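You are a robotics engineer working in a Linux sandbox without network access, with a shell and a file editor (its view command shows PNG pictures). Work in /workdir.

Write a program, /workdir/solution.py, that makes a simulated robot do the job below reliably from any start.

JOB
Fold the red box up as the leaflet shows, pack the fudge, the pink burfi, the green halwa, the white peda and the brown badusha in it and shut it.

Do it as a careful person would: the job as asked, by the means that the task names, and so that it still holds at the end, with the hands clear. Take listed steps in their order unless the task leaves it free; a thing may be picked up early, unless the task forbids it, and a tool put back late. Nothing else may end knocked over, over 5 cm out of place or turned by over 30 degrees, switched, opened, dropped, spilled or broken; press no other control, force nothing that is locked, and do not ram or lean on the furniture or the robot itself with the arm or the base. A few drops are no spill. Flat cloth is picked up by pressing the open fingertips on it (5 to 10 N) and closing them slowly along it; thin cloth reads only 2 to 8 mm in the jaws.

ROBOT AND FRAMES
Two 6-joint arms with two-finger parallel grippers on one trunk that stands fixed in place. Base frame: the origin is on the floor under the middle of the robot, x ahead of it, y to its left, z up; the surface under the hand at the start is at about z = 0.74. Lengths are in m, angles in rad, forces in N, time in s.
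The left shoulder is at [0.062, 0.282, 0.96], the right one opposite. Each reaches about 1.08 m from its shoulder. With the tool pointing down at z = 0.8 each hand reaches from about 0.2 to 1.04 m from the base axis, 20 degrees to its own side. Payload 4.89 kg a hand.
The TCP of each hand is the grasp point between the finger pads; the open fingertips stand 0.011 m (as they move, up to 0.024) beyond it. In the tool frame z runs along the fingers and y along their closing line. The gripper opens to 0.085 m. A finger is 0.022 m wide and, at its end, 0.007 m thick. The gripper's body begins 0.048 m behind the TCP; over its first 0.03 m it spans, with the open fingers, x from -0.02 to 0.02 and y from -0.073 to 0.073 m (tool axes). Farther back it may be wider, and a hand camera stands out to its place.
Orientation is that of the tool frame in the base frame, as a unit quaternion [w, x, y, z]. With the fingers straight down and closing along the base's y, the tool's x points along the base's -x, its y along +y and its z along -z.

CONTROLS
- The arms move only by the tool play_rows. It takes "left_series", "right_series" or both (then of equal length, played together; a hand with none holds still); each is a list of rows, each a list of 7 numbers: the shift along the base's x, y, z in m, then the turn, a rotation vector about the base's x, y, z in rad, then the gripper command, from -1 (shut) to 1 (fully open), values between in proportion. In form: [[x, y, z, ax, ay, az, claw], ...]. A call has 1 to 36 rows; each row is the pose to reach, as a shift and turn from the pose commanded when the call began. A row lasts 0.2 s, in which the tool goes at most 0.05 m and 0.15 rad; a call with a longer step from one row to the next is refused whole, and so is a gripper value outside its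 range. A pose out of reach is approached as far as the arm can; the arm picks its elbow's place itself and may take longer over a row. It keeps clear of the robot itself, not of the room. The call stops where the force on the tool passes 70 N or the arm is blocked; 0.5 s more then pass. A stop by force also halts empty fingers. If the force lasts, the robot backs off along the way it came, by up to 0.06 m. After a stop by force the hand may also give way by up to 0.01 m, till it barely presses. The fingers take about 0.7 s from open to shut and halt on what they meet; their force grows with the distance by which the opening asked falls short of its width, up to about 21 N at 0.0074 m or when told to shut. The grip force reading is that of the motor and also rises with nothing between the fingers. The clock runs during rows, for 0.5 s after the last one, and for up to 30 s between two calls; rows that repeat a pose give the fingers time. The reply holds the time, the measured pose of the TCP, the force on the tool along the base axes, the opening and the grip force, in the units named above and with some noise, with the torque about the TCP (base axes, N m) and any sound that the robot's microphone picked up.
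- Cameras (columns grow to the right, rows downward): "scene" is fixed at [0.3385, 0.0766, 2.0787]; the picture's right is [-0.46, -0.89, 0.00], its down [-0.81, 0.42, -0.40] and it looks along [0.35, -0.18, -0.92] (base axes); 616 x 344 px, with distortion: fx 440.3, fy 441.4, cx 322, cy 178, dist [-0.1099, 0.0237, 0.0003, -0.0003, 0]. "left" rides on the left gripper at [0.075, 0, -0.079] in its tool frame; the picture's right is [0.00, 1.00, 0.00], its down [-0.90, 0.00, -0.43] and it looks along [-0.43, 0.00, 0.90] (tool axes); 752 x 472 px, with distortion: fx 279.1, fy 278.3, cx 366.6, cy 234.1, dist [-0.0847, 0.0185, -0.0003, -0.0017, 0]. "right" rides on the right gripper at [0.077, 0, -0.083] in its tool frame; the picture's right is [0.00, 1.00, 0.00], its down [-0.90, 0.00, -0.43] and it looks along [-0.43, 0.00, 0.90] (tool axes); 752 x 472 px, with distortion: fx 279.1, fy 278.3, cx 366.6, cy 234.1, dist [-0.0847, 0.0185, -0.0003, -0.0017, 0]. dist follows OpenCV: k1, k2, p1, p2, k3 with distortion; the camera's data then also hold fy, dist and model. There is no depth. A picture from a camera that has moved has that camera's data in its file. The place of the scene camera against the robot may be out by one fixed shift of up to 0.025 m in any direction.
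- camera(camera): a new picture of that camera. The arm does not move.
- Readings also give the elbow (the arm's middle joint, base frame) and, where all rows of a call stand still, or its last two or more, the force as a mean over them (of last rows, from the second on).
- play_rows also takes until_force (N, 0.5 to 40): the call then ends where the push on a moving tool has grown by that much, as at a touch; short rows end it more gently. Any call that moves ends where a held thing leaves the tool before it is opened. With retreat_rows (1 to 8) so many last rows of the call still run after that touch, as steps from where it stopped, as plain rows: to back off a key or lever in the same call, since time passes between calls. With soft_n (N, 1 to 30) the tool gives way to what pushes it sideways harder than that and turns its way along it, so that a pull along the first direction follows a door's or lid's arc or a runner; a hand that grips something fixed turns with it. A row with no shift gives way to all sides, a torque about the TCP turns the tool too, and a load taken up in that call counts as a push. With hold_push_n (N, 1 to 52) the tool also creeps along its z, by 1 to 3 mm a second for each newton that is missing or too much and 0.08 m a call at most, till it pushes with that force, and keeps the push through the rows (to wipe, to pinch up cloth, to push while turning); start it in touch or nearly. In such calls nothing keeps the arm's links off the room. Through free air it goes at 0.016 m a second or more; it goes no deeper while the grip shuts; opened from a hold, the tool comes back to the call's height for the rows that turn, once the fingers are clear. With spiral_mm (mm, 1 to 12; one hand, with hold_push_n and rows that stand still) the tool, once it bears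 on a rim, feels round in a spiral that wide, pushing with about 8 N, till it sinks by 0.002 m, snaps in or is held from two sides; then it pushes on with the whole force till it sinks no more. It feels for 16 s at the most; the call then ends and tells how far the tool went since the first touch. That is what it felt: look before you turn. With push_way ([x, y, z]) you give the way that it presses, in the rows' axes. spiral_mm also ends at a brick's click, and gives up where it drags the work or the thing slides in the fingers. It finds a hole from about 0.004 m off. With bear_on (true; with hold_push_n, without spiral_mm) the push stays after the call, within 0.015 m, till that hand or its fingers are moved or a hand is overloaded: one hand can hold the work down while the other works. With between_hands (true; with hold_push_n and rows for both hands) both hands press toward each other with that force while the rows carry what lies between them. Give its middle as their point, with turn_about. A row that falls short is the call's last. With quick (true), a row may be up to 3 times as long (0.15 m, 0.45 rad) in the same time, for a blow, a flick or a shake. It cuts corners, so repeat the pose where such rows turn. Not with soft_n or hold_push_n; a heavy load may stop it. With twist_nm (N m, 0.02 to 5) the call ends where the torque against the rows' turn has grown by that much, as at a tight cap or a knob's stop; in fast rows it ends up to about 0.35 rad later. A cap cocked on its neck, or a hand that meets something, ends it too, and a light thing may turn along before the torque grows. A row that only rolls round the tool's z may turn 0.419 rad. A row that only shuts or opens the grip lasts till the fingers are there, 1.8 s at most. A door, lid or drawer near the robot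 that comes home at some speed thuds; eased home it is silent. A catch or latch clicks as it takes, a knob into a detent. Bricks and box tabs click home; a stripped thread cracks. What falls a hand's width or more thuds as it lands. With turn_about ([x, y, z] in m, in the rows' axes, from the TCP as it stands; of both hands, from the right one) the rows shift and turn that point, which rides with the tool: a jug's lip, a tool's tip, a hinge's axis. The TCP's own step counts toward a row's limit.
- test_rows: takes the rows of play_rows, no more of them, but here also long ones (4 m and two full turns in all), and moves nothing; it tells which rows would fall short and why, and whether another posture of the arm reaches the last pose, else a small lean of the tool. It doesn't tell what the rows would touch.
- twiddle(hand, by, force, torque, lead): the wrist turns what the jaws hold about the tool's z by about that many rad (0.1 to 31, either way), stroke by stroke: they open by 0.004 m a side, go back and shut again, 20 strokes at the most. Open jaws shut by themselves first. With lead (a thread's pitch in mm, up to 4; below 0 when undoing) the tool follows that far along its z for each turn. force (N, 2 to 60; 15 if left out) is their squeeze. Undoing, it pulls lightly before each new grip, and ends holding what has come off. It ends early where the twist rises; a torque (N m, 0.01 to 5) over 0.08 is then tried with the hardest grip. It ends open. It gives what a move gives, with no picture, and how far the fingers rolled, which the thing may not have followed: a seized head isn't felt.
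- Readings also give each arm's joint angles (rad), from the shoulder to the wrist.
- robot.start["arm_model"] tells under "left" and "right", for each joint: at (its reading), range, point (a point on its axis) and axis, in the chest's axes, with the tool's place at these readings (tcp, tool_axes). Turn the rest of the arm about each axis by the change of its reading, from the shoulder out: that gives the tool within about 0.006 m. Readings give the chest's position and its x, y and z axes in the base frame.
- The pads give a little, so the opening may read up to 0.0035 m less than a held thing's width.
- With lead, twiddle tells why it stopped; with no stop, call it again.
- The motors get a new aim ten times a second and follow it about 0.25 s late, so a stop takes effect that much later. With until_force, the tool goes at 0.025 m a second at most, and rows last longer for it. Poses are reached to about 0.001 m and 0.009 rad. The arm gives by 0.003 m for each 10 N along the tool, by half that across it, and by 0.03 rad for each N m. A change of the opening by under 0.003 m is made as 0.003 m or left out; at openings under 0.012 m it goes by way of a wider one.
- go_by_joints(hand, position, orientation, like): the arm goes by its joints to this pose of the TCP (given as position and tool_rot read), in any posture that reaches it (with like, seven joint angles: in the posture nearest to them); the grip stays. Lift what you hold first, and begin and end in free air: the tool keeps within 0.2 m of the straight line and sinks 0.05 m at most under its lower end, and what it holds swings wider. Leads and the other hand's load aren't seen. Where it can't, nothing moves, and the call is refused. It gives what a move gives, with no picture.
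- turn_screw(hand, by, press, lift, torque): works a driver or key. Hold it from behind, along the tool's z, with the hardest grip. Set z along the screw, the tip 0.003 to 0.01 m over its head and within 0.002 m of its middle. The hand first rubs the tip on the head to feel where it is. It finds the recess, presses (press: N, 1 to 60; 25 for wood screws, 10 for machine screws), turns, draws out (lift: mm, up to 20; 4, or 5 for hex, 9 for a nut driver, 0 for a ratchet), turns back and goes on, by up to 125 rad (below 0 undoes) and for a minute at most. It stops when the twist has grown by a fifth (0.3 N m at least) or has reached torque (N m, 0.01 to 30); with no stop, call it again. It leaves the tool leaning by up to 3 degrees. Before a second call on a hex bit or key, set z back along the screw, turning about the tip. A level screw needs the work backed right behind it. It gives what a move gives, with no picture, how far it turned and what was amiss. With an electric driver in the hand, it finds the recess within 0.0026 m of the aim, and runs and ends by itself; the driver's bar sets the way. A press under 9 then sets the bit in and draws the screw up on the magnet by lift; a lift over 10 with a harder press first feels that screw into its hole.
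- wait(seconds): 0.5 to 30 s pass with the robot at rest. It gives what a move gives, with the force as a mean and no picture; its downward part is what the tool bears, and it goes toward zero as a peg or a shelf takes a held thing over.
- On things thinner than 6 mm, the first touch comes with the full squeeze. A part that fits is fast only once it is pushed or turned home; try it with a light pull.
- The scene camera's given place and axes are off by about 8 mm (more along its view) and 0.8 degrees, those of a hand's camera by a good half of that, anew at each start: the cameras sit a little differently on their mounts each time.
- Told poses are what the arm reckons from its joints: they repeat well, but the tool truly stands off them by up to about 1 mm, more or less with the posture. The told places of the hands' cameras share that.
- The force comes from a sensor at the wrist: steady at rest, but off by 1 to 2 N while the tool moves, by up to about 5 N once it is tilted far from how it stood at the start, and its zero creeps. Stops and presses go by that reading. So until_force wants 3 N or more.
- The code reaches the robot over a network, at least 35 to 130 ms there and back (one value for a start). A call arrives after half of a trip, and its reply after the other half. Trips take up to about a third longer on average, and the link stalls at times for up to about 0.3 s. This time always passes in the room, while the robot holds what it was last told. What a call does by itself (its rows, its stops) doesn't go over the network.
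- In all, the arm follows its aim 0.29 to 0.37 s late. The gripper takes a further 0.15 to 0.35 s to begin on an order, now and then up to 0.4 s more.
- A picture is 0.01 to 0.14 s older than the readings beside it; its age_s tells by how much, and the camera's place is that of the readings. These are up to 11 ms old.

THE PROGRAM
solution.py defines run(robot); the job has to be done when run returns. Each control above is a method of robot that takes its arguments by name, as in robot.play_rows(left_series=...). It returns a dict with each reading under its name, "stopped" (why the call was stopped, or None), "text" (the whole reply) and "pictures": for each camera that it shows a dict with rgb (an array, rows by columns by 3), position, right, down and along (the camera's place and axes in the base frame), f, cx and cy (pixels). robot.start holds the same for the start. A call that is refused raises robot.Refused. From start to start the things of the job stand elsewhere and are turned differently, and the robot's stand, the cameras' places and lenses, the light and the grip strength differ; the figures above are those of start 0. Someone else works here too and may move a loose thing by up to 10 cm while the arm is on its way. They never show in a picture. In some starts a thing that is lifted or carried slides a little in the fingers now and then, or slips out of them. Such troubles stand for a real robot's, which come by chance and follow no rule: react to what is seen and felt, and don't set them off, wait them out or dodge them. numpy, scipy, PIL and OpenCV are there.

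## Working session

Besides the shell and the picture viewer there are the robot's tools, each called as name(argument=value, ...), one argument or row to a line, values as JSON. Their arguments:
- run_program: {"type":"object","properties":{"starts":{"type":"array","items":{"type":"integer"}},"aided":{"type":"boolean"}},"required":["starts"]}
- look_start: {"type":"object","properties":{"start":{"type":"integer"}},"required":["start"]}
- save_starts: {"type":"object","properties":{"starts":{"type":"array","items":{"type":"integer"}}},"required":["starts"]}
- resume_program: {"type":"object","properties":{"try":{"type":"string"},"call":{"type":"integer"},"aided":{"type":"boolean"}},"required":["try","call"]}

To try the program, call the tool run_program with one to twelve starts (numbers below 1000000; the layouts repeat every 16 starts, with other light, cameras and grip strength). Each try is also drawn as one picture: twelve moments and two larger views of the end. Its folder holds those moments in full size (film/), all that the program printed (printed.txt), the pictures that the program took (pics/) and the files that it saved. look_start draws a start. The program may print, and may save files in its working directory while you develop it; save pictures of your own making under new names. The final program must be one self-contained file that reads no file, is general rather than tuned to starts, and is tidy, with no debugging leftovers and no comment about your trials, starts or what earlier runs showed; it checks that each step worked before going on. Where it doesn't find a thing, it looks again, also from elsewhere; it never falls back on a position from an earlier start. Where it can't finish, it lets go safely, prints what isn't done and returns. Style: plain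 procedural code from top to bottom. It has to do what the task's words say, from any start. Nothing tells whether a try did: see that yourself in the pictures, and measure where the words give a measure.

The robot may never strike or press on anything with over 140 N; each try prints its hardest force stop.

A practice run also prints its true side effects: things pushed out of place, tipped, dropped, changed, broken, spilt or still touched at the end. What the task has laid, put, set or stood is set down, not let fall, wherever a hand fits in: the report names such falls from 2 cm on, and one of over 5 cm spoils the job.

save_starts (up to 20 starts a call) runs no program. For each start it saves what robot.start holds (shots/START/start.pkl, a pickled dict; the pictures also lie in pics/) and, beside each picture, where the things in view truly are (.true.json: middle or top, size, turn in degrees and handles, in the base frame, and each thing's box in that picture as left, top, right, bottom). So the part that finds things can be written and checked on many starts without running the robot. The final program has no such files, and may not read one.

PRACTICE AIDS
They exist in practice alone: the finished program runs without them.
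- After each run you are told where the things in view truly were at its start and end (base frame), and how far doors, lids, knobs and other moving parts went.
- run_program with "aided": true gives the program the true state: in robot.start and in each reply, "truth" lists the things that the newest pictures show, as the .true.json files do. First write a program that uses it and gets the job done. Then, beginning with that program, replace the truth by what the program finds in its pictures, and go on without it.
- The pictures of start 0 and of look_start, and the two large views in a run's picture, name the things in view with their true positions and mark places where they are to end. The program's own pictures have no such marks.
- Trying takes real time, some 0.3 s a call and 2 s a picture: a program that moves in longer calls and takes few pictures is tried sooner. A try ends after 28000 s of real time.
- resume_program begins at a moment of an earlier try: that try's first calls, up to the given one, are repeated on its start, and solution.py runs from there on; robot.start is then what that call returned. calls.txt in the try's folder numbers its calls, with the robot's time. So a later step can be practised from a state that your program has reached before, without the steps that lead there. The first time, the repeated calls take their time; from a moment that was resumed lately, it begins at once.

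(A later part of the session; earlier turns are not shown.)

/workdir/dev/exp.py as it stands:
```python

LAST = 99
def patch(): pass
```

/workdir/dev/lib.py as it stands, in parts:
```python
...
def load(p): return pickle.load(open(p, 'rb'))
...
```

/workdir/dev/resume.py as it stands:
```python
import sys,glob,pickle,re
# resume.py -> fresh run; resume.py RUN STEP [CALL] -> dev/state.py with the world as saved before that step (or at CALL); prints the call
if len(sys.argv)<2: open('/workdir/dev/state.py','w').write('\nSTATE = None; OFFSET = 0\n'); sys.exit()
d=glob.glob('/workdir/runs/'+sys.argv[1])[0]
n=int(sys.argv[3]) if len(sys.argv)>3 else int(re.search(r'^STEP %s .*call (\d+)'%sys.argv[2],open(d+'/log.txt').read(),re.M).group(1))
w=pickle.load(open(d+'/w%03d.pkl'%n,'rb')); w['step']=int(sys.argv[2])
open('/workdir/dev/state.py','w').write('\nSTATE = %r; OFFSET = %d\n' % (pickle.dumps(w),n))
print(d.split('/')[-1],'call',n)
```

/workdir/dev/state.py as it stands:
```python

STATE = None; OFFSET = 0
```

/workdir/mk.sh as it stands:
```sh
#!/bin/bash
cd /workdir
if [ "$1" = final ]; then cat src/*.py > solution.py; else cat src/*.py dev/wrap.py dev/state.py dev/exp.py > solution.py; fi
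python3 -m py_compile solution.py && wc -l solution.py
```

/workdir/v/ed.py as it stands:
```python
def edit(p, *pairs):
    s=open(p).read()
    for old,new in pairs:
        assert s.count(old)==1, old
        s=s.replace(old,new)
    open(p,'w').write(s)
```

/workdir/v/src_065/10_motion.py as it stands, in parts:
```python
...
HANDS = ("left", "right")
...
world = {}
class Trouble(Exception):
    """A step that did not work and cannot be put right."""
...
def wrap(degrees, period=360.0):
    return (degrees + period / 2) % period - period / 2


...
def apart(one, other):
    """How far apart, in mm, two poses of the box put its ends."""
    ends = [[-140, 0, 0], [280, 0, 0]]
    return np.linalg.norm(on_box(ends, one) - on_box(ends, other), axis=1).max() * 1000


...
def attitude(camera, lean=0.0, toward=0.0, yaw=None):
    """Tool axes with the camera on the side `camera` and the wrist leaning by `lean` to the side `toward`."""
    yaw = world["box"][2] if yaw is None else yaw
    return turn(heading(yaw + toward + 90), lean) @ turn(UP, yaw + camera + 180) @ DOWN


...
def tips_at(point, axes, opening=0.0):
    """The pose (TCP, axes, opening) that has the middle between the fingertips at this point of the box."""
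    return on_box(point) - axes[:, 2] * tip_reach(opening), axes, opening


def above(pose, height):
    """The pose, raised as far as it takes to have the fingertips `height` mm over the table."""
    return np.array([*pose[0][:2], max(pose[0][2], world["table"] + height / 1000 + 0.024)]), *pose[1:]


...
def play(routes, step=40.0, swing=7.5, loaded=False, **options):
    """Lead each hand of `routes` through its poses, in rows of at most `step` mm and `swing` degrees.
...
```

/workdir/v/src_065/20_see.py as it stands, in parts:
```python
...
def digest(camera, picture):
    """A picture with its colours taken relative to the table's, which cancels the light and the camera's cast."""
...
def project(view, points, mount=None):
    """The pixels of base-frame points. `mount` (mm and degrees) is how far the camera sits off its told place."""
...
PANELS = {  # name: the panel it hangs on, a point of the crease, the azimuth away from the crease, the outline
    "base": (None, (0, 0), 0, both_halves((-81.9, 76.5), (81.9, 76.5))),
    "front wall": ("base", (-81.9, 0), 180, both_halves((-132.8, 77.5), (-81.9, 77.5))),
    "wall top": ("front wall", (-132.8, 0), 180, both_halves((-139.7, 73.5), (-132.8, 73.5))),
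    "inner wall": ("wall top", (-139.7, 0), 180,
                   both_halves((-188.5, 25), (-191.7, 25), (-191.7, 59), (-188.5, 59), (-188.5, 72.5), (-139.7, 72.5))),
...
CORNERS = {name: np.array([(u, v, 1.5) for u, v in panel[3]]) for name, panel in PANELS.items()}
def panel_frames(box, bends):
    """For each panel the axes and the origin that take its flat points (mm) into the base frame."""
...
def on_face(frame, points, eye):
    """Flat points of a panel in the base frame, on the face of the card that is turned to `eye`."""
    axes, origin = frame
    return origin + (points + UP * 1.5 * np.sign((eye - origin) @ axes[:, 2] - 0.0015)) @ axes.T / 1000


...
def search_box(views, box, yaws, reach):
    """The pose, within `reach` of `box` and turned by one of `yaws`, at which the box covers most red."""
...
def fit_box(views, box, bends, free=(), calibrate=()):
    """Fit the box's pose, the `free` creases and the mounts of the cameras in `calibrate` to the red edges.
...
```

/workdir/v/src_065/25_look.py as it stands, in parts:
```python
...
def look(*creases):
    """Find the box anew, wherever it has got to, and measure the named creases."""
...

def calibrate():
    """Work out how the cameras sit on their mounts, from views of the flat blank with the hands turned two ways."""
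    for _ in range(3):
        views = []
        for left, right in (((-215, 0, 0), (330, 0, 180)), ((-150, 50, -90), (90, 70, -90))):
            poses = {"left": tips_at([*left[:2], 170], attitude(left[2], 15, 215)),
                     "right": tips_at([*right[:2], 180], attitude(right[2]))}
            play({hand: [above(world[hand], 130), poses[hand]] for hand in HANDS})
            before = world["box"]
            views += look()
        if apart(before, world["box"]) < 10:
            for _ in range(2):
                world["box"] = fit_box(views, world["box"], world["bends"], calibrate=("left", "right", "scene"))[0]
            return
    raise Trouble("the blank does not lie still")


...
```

```bash
cd /workdir && printf '\nLAST = 0\ndef patch(): pass\n' > dev/exp.py && python3 dev/resume.py && ./mk.sh
```

```text
1584 solution.py
```

run_program(
  starts=[48],
  aided=true,
)

```text
start 48: the program ran to its end; ended at 166 s after 150 calls; force stops 0; side effects: none; picture: runs/066_start48/film.png
truly, at the start (base frame, m): red box middle [0.729, -0.286, 0.741], turned 157.0 degrees; fudge middle [0.803, 0.066, 0.755], turned -79.0 degrees; red box inside top [0.729, -0.287, 0.743], turned 157.0 degrees; pink burfi middle [0.857, 0.08, 0.754], turned -86.0 degrees; green halwa middle [0.913, 0.082, 0.754], turned -80.0 degrees; white peda middle [0.968, 0.096, 0.753], turned -82.0 degrees; brown badusha middle [1.024, 0.098, 0.754], turned -82.0 degrees; red box right side middle [0.636, -0.245, 0.741], turned to -0.0 degrees (shut 90.0, open 0.0); red box right front ear middle [0.678, -0.147, 0.741], turned to -0.0 degrees (shut 90.0, open 0.0); red box front wall middle [0.772, -0.187, 0.741], turned to -0.0 degrees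 (shut 90.0, open 0.0); red box right back ear middle [0.594, -0.344, 0.741], turned to 0.0 degrees (shut 90.0, open 0.0); red box back wall middle [0.687, -0.384, 0.741], turned to -0.0 degrees (shut 90.0, open 0.0); red box wall top middle [0.783, -0.161, 0.741], turned to -0.0 degrees (shut 90.0, open 0.0); red box left side middle [0.823, -0.326, 0.741], turned to -0.0 degrees (shut 90.0, open 0.0); red box inner wall middle [0.794, -0.134, 0.741], turned to -0.0 degrees (shut 90.0, open 0.0); red box left front ear middle [0.866, -0.227, 0.741], turned to -0.0 degrees (shut 90.0, open 0.0)
truly, at the end (base frame, m): red box middle [0.748, -0.244, 0.742], turned 178.0 degrees; fudge middle [0.803, 0.066, 0.755], turned -79.0 degrees; red box inside top [0.748, -0.246, 0.743], turned 178.0 degrees; pink burfi middle [0.857, 0.08, 0.754], turned -86.0 degrees; green halwa middle [0.913, 0.082, 0.754], turned -80.0 degrees; white peda middle [0.968, 0.096, 0.753], turned -82.0 degrees; brown badusha middle [1.024, 0.098, 0.754], turned -82.0 degrees; red box back wall middle [0.745, -0.351, 0.742], turned to -0.0 degrees (shut 90.0, open 0.0); red box right side middle [0.646, -0.241, 0.742], turned to 0.0 degrees (shut 90.0, open 0.0); red box left side middle [0.851, -0.247, 0.742], turned to 0.0 degrees (shut 90.0, open 0.0); red box right back ear middle [0.643, -0.347, 0.742], turned to 0.0 degrees (shut 90.0, open 0.0); red box front wall middle [0.752, -0.137, 0.742], turned to -0.0 degrees (shut 90.0, open 0.0); red box left back ear middle [0.847, -0.354, 0.742], turned to 0.0 degrees (shut 90.0, open 0.0); steel sweet tray middle [0.914, 0.085, 0.745], turned -82.0 degrees; red box wall top middle [0.753, -0.108, 0.742], turned to -0.0 degrees (shut 90.0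, open 0.0); red box right front ear middle [0.65, -0.133, 0.742], turned to 0.0 degrees (shut 90.0, open 0.0)
truly, parts that move: red box right side turns from 90 (shut) to 0 (open) degrees: -0 at the start, -0 to -0 on the way, 0 at the end; red box right front ear turns from 90 (shut) to 0 (open) degrees: -0 at the start, -0 to -0 on the way, 0 at the end; red box front wall turns from 90 (shut) to 0 (open) degrees: -0 at the start, -0 to -0 on the way, -0 at the end; red box right back ear turns from 90 (shut) to 0 (open) degrees: 0 at the start, 0 to 0 on the way, 0 at the end; red box back wall turns from 90 (shut) to 0 (open) degrees: -0 at the start, -0 to -0 on the way, -0 at the end; red box wall top turns from 90 (shut) to 0 (open) degrees: -0 at the start, -0 to -0 on the way, -0 at the end; red box left side turns from 90 (shut) to 0 (open) degrees: -0 at the start, -0 to -0 on the way, 0 at the end; red box inner wall turns from 90 (shut) to 0 (open) degrees: -0 at the start, -0 to -0 on the way, 0 at the end
Stopped, since the blank does not lie still. Not done: laying the blank out, folding the near side, folding the far side, folding the near back ear, folding the far back ear, folding the far front ear, folding the near front ear, raising the front wall, rolling the inner wall over, locking the inner wall, drawing the box to the tray, folding the lid's near wing, folding the lid's far wing, folding the lid's flap, setting the near back ear, setting the far back ear, raising the back wall, pressing the front wall home, packing the fudge, packing the pink burfi, packing the green halwa, packing the white peda, packing the brown badusha, shutting the lid.
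```

```bash
cd /workdir && grep -E "LOOK|!!|STEP" runs/066_start48/log.txt | head -30; ls runs/066_start48 | head -50; python3 -c "
import pickle,glob,numpy as np
np.set_printoptions(suppress=True,precision=2)
f=sorted(glob.glob('runs/066_start48/w*.pkl'))
for x in f[:2]:
    w=pickle.load(open(x,'rb')); print(x,w['mounts'],w['box'],w['edge'])
"
```

```text
STEP 0 lay_out call 5 cpu 6
  LOOK n380 s0.006 err(10.3 0.7 y0.4) 
  LOOK n285 s0.005 err(10.5 0.4 y0.5) 
  LOOK n447 s0.004 err(8.7 -2.6 y0.4) 
  LOOK n427 s0.004 err(8.7 -2.9 y0.4) 
  LOOK n209 s0.011 err(8.8 -2.8 y0.4) 
  LOOK n455 s0.004 err(8.9 -3.8 y0.1) 
  LOOK n152 s0.011 err(2.5 2.0 y-2.3) 
  LOOK n631 s0.003 err(8.7 -2.9 y-0.0) 
  LOOK n157 s0.012 err(2.2 2.0 y-2.3) 
  LOOK n643 s0.002 err(8.9 -3.0 y0.0) 
  LOOK n156 s0.011 err(2.2 2.1 y-2.3) 
  LOOK n656 s0.002 err(8.8 -3.1 y-0.0) 
  !! TROUBLE the blank does not lie still
  LOOK n850 s0.001 err(8.0 -3.0 y0.0) 
  LOOK n151 s0.011 err(2.2 2.0 y-2.4) 
  LOOK n660 s0.002 err(8.9 -3.1 y-0.0) 
  LOOK n156 s0.012 err(2.0 2.0 y-2.3) 
  LOOK n659 s0.002 err(8.8 -3.0 y0.0) 
  LOOK n149 s0.012 err(2.1 2.1 y-2.4) 
  LOOK n652 s0.003 err(8.8 -3.1 y0.0) 
  !! TROUBLE the blank does not lie still
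  LOOK n846 s0.001 err(7.9 -2.9 y0.0) 
  LOOK n151 s0.011 err(2.2 2.2 y-2.3) 
  LOOK n648 s0.003 err(8.9 -3.1 y-0.0) 
  LOOK n156 s0.012 err(1.8 2.0 y-2.4) 
  LOOK n663 s0.002 err(8.7 -3.1 y0.0) 
  LOOK n151 s0.011 err(2.0 2.1 y-2.4) 
  LOOK n648 s0.003 err(8.7 -3.1 y0.0) 
  !! TROUBLE the blank does not lie still
c003.pkl
c004.pkl
c005.pkl
c007.pkl
c008.pkl
c009.pkl
c014.pkl
c015.pkl
c016.pkl
c019.pkl
c020.pkl
c021.pkl
c023.pkl
c024.pkl
c025.pkl
c030.pkl
c031.pkl
c032.pkl
c035.pkl
c036.pkl
c037.pkl
c039.pkl
c040.pkl
c041.pkl
c043.pkl
c044.pkl
c045.pkl
c047.pkl
c048.pkl
c049.pkl
c051.pkl
c052.pkl
c053.pkl
c055.pkl
c056.pkl
c057.pkl
c059.pkl
c060.pkl
c061.pkl
c064.pkl
c065.pkl
c066.pkl
c068.pkl
c069.pkl
c070.pkl
c072.pkl
c073.pkl
c074.pkl
c076.pkl
c077.pkl
runs/066_start48/w005.pkl {'left': array([ 9.4 ,  1.58, -8.11, -0.09, -0.09,  0.18]), 'right': array([ 2.79,  3.5 ,  2.55, -0.52,  0.38,  0.17]), 'scene': array([ 4.75, 13.  , -4.48, -0.78,  0.55, -0.03])} (np.float64(0.7320998315098627), np.float64(-0.2780248992769988), np.float64(-113.48801100915595)) (np.float64(0.6000000000000001), np.float64(-1.0))
runs/066_start48/w009.pkl {'left': array([ 9.4 ,  1.58, -8.11, -0.09, -0.09,  0.18]), 'right': array([ 2.79,  3.5 ,  2.55, -0.52,  0.38,  0.17]), 'scene': array([ 4.75, 13.  , -4.48, -0.78,  0.55, -0.03])} (np.float64(0.7324338145635112), np.float64(-0.2762551922102153), np.float64(-113.4488284238985)) (np.float64(0.6000000000000001), np.float64(-1.0))
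```

```bash
cd /workdir && ls v dev; cat > v/cal2.py <<'EOF'
import sys,pickle,glob,numpy as np,cv2
np.set_printoptions(suppress=True,precision=2,linewidth=200)
src=''.join(open(f).read() for f in sorted(glob.glob('/workdir/src/*.py')))
exec(src)
def load(run,n):
    d=pickle.load(open(f'/workdir/runs/{run}/c{n:03d}.pkl','rb')); return d
def views_at(run,n):
    return [digest(c,load(run,n+i)['pic']) for i,c in enumerate(('left','right','scene'))]
def truth_box(run,n):
    for i in (2,1,0):
        for t in load(run,n+i)['truth'] or []:
            if t['name']=='red box': return (t['centre'][0],t['centre'][1],wrap(t['yaw']+90))
def overlay(run,n,box):
    ims=[]
    for i,v in enumerate(views_at(run,n)):
        im=np.array(load(run,n+i)['pic']['rgb'])[...,::-1].copy()
        fr=panel_frames(box,world['bends'])
        for name in PANELS:
            cv2.polylines(im,[np.round(project(v,on_face(fr[name],CORNERS[name],v['place']))).astype(np.int32)],True,(0,255,0),1)
        ims.append(cv2.resize(im,(752,472)))
    return np.hstack(ims[:2])
EOF
cat > /tmp/a.py <<'EOF'
exec(open('/workdir/v/cal2.py').read())
run='066_start48'
world.update(pickle.load(open(f'/workdir/runs/{run}/w005.pkl','rb')))
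a=overlay(run,3,world['box'])
print(world['box'],truth_box(run,3))
world.update(pickle.load(open(f'/workdir/runs/{run}/w037.pkl','rb')))
print(world['box'],truth_box(run,39))
b=overlay(run,39,world['box']);c=overlay(run,43,world['box'])
cv2.imwrite('/tmp/o.png',np.vstack([a,b,c]))
EOF
python3 /tmp/a.py
```

```text
dev:
base.py
dry.py
e1.py
exp.py
exp035.py
lib.py
resume.py
sheet.py
state.py
vis.py
wrap.py

v:
22_old.py
a.png
b.png
col.py
cols.pkl
ed.py
edges.py
exp_disturb.py
mkset.py
o.txt
orth16.py
ov.py
scenes0.png
scenes1.png
set.pkl
src_054
src_054b
src_065
src_ctx4
sw.py
t1.py
t10.py
t11.py
t12.py
t13.py
t14.py
t15.py
t2.py
t20.py
t21.py
t22.py
t23.py
t3.py
t4.py
t5.py
t6.py
t7.py
t8.py
t9.py
(np.float64(0.7320998315098627), np.float64(-0.2780248992769988), np.float64(-113.48801100915595)) (0.729, -0.286, -113.0)
(np.float64(0.7521578040591506), np.float64(-0.23524830971320168), np.float64(-92.11126524883369)) (0.748, -0.244, -92.0)
```

View /tmp/o.png

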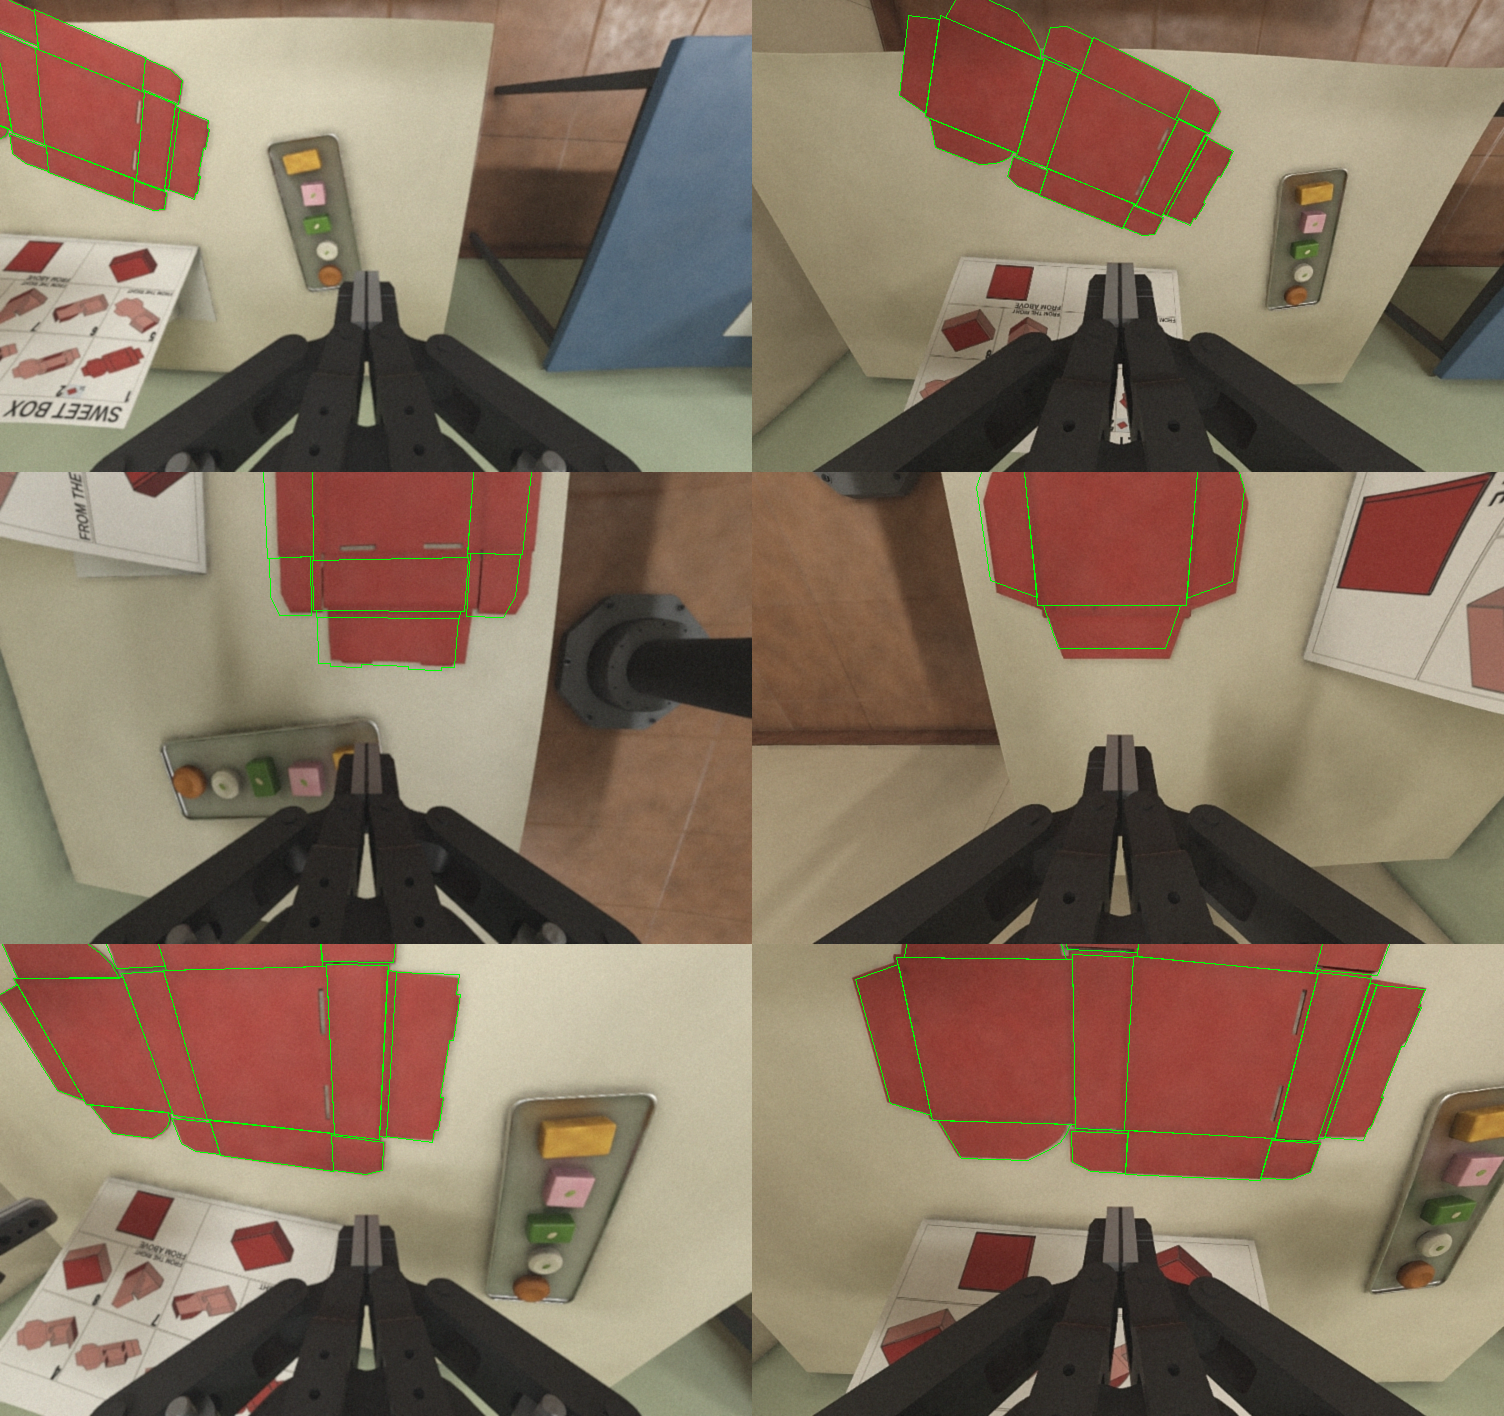

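```bash
cd /workdir && cat > /tmp/b.py <<'EOF'
exec(open('/workdir/v/cal2.py').read())
run='066_start48'
world.update(pickle.load(open(f'/workdir/runs/{run}/w045.pkl','rb')))
views=views_at(run,39)+views_at(run,43)
t=truth_box(run,39)
for i in range(4):
    world['box'],_,n=fit_box(views,world['box'],world['bends'],calibrate=('left','right','scene'))
    print(n,(np.array(world['box'])-t)*[1000,1000,1],world['mounts'])
for r in sorted(glob.glob('/workdir/runs/0[56]*')):
    f=sorted(glob.glob(r+'/w*.pkl'))
    if f:
        w=pickle.load(open(f[-1],'rb')); print(r[-12:],w['mounts']['left'],w['mounts']['right'])
EOF
python3 /tmp/b.py | awk '!s[$2$3$4$5]++'
```

```text
1214 [0.54 0.15 0.08] {'left': array([ 0.09, -2.99, -9.91, -0.18,  0.09,  0.12]), 'right': array([-3.74,  2.24,  3.34, -0.39,  0.34,  0.07]), 'scene': array([  8.22,  17.33, -10.25,  -0.81,   0.46,   0.01])}
1208 [0.53 0.13 0.08] {'left': array([ 0.15, -3.06, -9.84, -0.18,  0.07,  0.12]), 'right': array([-3.75,  2.2 ,  3.33, -0.4 ,  0.34,  0.07]), 'scene': array([  8.17,  17.37, -10.28,  -0.81,   0.46,   0.02])}
1207 [0.54 0.12 0.08] {'left': array([ 0.15, -3.07, -9.84, -0.19,  0.07,  0.12]), 'right': array([-3.78,  2.21,  3.33, -0.4 ,  0.34,  0.07]), 'scene': array([  8.21,  17.32, -10.29,  -0.81,   0.46,   0.02])}
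1208 [0.53 0.12 0.08] {'left': array([ 0.14, -3.08, -9.86, -0.19,  0.07,  0.12]), 'right': array([-3.78,  2.2 ,  3.33, -0.4 ,  0.34,  0.07]), 'scene': array([  8.16,  17.4 , -10.27,  -0.81,   0.46,   0.02])}
/050_start19 [-4.33  0.92 -1.68 -0.08  0.36 -0.17] [-3.06 -2.54  3.9   0.02 -0.05  0.1 ]
s/052_start3 [ 5.12  3.89 -1.95  0.02  0.33  0.38] [-2.66  0.66  1.15 -0.04  0.12  0.1 ]
s/052_start6 [-1.41  3.77 -3.41  0.05 -0.11  0.28] [-3.19 -0.09 -2.58 -0.16  0.11  0.34]
s/052_start8 [ 3.12  0.36 -6.17  0.23  0.14  0.04] [ 1.5   3.51  1.08 -0.66  0.38  0.66]
/053_start19 [-4.67  0.6  -2.21 -0.12  0.43 -0.18] [-3.02 -2.59  4.13  0.05 -0.06  0.11]
s/053_start8 [-3.63 -0.28 -4.75  0.19  0.23 -0.01] [-3.7   3.51  0.77 -0.75  0.34  0.55]
/054_start19 [-3.81  0.52 -1.72 -0.16  0.27 -0.14] [-3.24 -2.51  3.91  0.03 -0.06  0.15]
/054_start21 [ 1.33  1.47  2.41 -0.21  0.2   0.22] [-0.61 -2.26  1.55  0.02  0.4  -0.1 ]
/054_start22 [ 1.72  2.41  1.08 -0.48 -0.03 -0.07] [-4.69  2.42 -0.12 -0.16  0.17 -0.08]
/054_start23 [ 2.13  0.19  5.32 -0.61 -0.49 -0.13] [-1.55 -2.2  -5.29  0.04  0.44  0.18]
/054_start24 [-4.01  0.38  3.13 -0.35  0.25  0.25] [-2.6   3.21  5.27 -0.37  0.17  0.09]
/054_start25 [ 3.43  2.78  4.43 -0.31  0.07  0.21] [-2.18 -6.46  2.75 -0.21  0.62  0.31]
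/055_start26 [ 3.93 -0.25  0.4  -0.4  -0.31  0.11] [ -3.95   0.35 -11.27   0.07   0.6    0.12]
/055_start27 [ 3.27 -0.65  3.06 -0.21  0.45 -0.06] [-1.64  2.88  0.38 -0.51  0.59  0.33]
/055_start28 [-3.6  -3.13 -5.68 -0.26  0.24 -0.02] [-0.44 -3.95 -1.16  0.06  0.07  0.64]
/055_start29 [-4.94 -3.17  4.12 -0.32  0.05 -0.22] [ -3.28  -1.35 -11.82  -0.16   0.09   0.56]
/055_start30 [ 1.34  1.64  1.53 -0.24  0.12  0.31] [ 1.62 -4.1  -6.79 -0.3   0.48 -0.02]
/055_start31 [-0.39 -0.63 -2.12 -0.    0.03  0.16] [ 2.8   2.06  7.75 -0.41  0.19  0.44]
/056_start32 [ 3.03 -0.7  -3.68  0.14 -0.49  0.53] [-4.8  -3.21  0.66 -0.21  0.48  0.14]
/056_start33 [ 1.48  2.46 -2.55 -0.03  0.07 -0.31] [-0.9   1.58  0.95 -0.07 -0.15  0.27]
/056_start34 [-2.03  1.13 -4.65 -0.33 -0.23 -0.11] [-6.97 -2.99 -0.18  0.13  0.43 -0.28]
/056_start36 [ 2.31  0.6  -9.77  0.02  0.59  0.09] [-5.22 -7.28  6.36 -0.73  0.34 -0.06]
/056_start44 [ 1.91 -5.14 -3.57 -0.34  0.22  0.03] [-3.12  0.54  0.3  -0.29  0.4  -0.12]
/056_start47 [ 2.47 -0.52 -4.54 -0.2  -0.22 -0.03] [  0.76   0.03 -19.07   0.36   0.04   0.23]
/057_start19 [ 1.17  6.04 -2.14  0.06  0.42  0.14] [ 1.72 -1.81  4.53 -0.02  0.04  0.34]
/057_start24 [-0.19  1.33  0.56 -0.1   0.34  0.2 ] [-0.19  1.88  4.36 -0.37  0.3   0.17]
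/057_start32 [ 3.96  2.74 -3.29  0.08 -0.39  0.24] [-4.75 -0.19  1.41 -0.43  0.59 -0.09]
s/057_start8 [ 3.19  0.39 -6.35  0.25  0.14  0.02] [ 1.46  3.54  1.25 -0.63  0.36  0.68]
/060_start19 [-4.52  1.   -2.   -0.07  0.4  -0.16] [-2.85 -2.71  3.81  0.02 -0.1   0.1 ]
/060_start21 [ 0.96  1.32  2.46 -0.1   0.3   0.1 ] [-0.8  -2.74  1.49  0.01  0.42 -0.15]
/060_start22 [ 1.66  2.51  0.92 -0.52 -0.06 -0.03] [-4.84  2.27 -0.4  -0.21  0.19 -0.03]
/060_start25 [ 3.42  3.16  4.39 -0.22  0.16  0.17] [-1.98 -6.47  2.69 -0.19  0.62  0.25]
/066_start48 [ 9.4   1.58 -8.11 -0.09 -0.09  0.18] [ 2.79  3.5   2.55 -0.52  0.38  0.17]
```

```bash
cd /workdir && nproc && cat > /tmp/c.py <<'EOF'
exec(open('/workdir/v/cal2.py').read())
import copy, multiprocessing as mp
cv2.setNumThreads(1)
run='066_start48'
TRUEM={'left':np.array([0.14,-3.08,-9.86,-0.19,0.07,0.12]),'right':np.array([-3.78,2.2,3.33,-0.4,0.34,0.07]),'scene':np.array([8.16,17.4,-10.27,-0.81,0.46,0.02])}
SC=float(sys.argv[1])
def trial(seed):
    rng=np.random.default_rng(seed)
    M={c:rng.normal(size=6)*[3.5,3.5,6,0.35,0.35,0.3]*SC*(2 if c=='scene' else 1) for c in TRUEM}
    def pics(n):
        out=[]
        for i,c in enumerate(('left','right','scene')):
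            p=dict(load(run,n+i)['pic']); A=np.column_stack([p[k] for k in ('right','down','along')])
            P=np.array(p['position'])+A@TRUEM[c][:3]/1000; At=A@Rotation.from_rotvec(np.radians(TRUEM[c][3:])).as_matrix()
            A2=At@Rotation.from_rotvec(np.radians(M[c][3:])).as_matrix().T
            p.update(position=P-A2@M[c][:3]/1000,right=A2[:,0],down=A2[:,1],along=A2[:,2])
            out.append(digest(c,p))
        return out
    world.update(pickle.load(open(f'/workdir/runs/{run}/w005.pkl','rb')))
    world['mounts']={c:np.zeros(6) for c in TRUEM}
    v=pics(3)
    box=search_box(v,(0.75,-0.15,-114.0),range(-12,13,6),0.7)
    world['box']=fit_box(v,box,world['bends'],calibrate=('left','right','scene'))[0]
    line='%d S%.0f '%(seed,apart(world['box'],truth_box(run,3)))
    global take, stand_back
    def stand_back(): raise Trouble('x')
    for n in (7,14,19,23,30,35,43):
        take=lambda *a: pics(n)
        if n in(19,35): world['box']=truth_box(run,n)
        b=world['box']
        try: look(); line+='%.0f/%.0f '%(apart(world['box'],truth_box(run,n)),apart(b,world['box']))
        except Trouble: line+='FAIL '
    v=pics(39)+pics(43)
    for k in range(3):
        world['box'],_,n=fit_box(v,world['box'],world['bends'],calibrate=('left','right','scene'))
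        line+='| %.1f n%d '%(apart(world['box'],truth_box(run,43)),n)
    return line
with mp.Pool(4) as p:
    for l in p.imap(trial,range(int(sys.argv[2]))): print(l)
EOF
time OMP_NUM_THREADS=1 python3 /tmp/c.py 1.5 32
```

```text
2
0 S9 9/1 8/3 9/9 9/1 5/5 10/10 10/3 | 1.0 n1216 | 1.0 n1219 | 1.0 n1219 
1 S2 3/2 5/6 2/2 3/1 3/1 2/2 2/1 | 1.0 n1229 | 1.0 n1227 | 1.0 n1227 
2 S7 8/2 9/3 8/8 9/0 9/3 7/7 6/2 | 0.8 n1206 | 0.8 n1204 | 0.8 n1202 
3 S12 14/3 14/3 12/12 12/0 15/4 11/11 10/3 | 1.0 n1201 | 1.0 n1199 | 1.0 n1200 
4 S13 13/0 11/3 12/12 13/1 18/7 13/13 12/3 | 1.0 n1207 | 0.9 n1193 | 0.9 n1194 
5 S10 13/3 12/2 12/12 13/1 22/10 12/12 10/2 | 0.8 n1221 | 0.8 n1221 | 0.8 n1221 
6 S5 2/6 3/1 3/3 3/0 3/4 4/4 5/1 | 1.2 n1222 | 1.2 n1220 | 1.2 n1219 
7 S6 6/1 7/2 6/6 7/1 8/2 5/5 5/2 | 0.6 n1223 | 0.6 n1219 | 0.6 n1220 
8 S12 15/2 15/1 13/13 14/1 14/2 14/14 13/2 | 1.2 n1216 | 1.2 n1218 | 1.2 n1218 
9 S6 4/3 6/2 5/5 4/0 5/5 7/7 6/1 | 0.9 n1217 | 0.9 n1216 | 0.9 n1216 
10 S7 9/3 10/1 9/9 9/0 9/1 9/9 8/2 | 0.5 n1216 | 0.5 n1215 | 0.5 n1215 
11 S10 8/2 8/2 9/9 9/0 9/2 7/7 8/3 | 0.6 n1206 | 0.6 n1205 | 0.7 n1206 
12 S9 6/5 7/1 8/8 8/0 5/4 10/10 9/1 | 1.4 n1211 | 1.3 n1212 | 1.3 n1213 
13 S12 13/2 18/5 16/16 16/1 19/3 15/15 11/4 | 0.5 n1215 | 0.5 n1218 | 0.4 n1216 
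14 S5 7/2 6/3 7/7 7/0 10/3 7/7 4/3 | 0.9 n1208 | 0.9 n1207 | 0.9 n1207 
15 S5 7/2 8/2 4/4 6/2 6/2 4/4 4/1 | 1.2 n1220 | 1.2 n1219 | 1.2 n1220 
16 S2 2/2 2/2 2/2 2/0 4/2 2/2 1/2 | 0.7 n1218 | 0.7 n1215 | 0.7 n1214 
17 S8 7/2 7/1 6/6 6/0 8/3 8/8 8/1 | 1.4 n1217 | 1.2 n1199 | 1.2 n1203 
18 S10 9/4 7/3 11/11 13/2 14/2 11/11 10/4 | 0.9 n1214 | 0.9 n1219 | 0.9 n1220 
19 S15 15/3 16/1 16/16 17/0 17/1 15/15 15/2 | 0.5 n1218 | 0.5 n1217 | 0.5 n1220 
20 S8 7/3 8/2 6/6 6/0 6/5 7/7 8/2 | 1.1 n1227 | 1.1 n1223 | 1.1 n1224 
21 S30 5/26 2/3 3/3 3/3 2/2 3/3 5/2 | 1.6 n1158 | 1.6 n1159 | 1.6 n1155 
22 S13 11/5 11/1 11/11 11/4 12/2 9/9 10/5 | 0.6 n1200 | 0.7 n1197 | 0.7 n1199 
23 S4 7/3 4/5 5/5 6/1 7/1 5/5 2/3 | 0.6 n1212 | 0.6 n1210 | 0.6 n1210 
24 S13 13/2 14/2 14/14 14/1 15/1 13/13 13/2 | 0.5 n1220 | 0.5 n1218 | 0.5 n1217 
25 S9 8/4 10/2 9/9 8/1 8/2 7/7 8/4 | 0.7 n1217 | 0.7 n1215 | 0.7 n1213 
26 S13 10/2 10/2 14/14 14/1 12/3 14/14 11/5 | 0.6 n1210 | 0.5 n1209 | 0.5 n1209 
27 S5 5/1 6/1 6/6 6/0 8/2 6/6 5/1 | 0.8 n1206 | 0.8 n1207 | 0.8 n1206 
28 S10 9/2 10/2 10/10 10/1 11/1 9/9 8/1 | 0.6 n1217 | 0.6 n1221 | 0.6 n1219 
29 S7 7/1 8/1 9/9 9/1 9/4 8/8 7/2 | 0.7 n1215 | 0.7 n1220 | 0.7 n1222 
30 S4 8/5 9/3 9/9 8/2 7/1 9/9 8/1 | 1.2 n1211 | 1.2 n1208 | 1.2 n1213 
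31 S5 5/3 5/1 6/6 6/0 8/2 4/4 5/1 | 0.9 n1222 | 0.9 n1221 | 0.9 n1223 
real	2m5.309s
user	4m0.200s
sys	0m2.063s
```

```bash
cd /workdir && cat > /tmp/e.py <<'EOF'
exec(open('/workdir/v/ed.py').read())
edit('/workdir/src/25_look.py',
('''    for _ in range(3):
        views = []
        for left, right in (((-215, 0, 0), (330, 0, 180)), ((-150, 50, -90), (90, 70, -90))):
            poses = {"left": tips_at([*left[:2], 170], attitude(left[2], 15, 215)),
                     "right": tips_at([*right[:2], 180], attitude(right[2]))}
            play({hand: [above(world[hand], 130), poses[hand]] for hand in HANDS})
            before = world["box"]
            views += look()
        if apart(before, world["box"]) < 10:
''','''    straight, turned = ((-150, 50, -90), (90, 70, -90)), ((-215, 0, 0), (330, 0, 180))
    for _ in range(3):
        hover(*straight)
        look()
        before = world["box"]
        hover(*turned)
        views = take("left", "right", "scene")
        hover(*straight)
        views += look()
        if apart(before, world["box"]) < 4:
'''),
('''def calibrate():
''','''def hover(left, right):
    """Bring both hands over the blank, each to its u and v and with its camera toward its azimuth."""
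    poses = {"left": tips_at([*left[:2], 170], attitude(left[2], 15, 215)),
             "right": tips_at([*right[:2], 180], attitude(right[2]))}
    play({hand: [above(world[hand], 130), poses[hand]] for hand in HANDS})


def calibrate():
'''))
EOF
python3 /tmp/e.py && ./mk.sh && cat dev/exp.py
```

```text
1592 solution.py

LAST = 0
def patch(): pass
```

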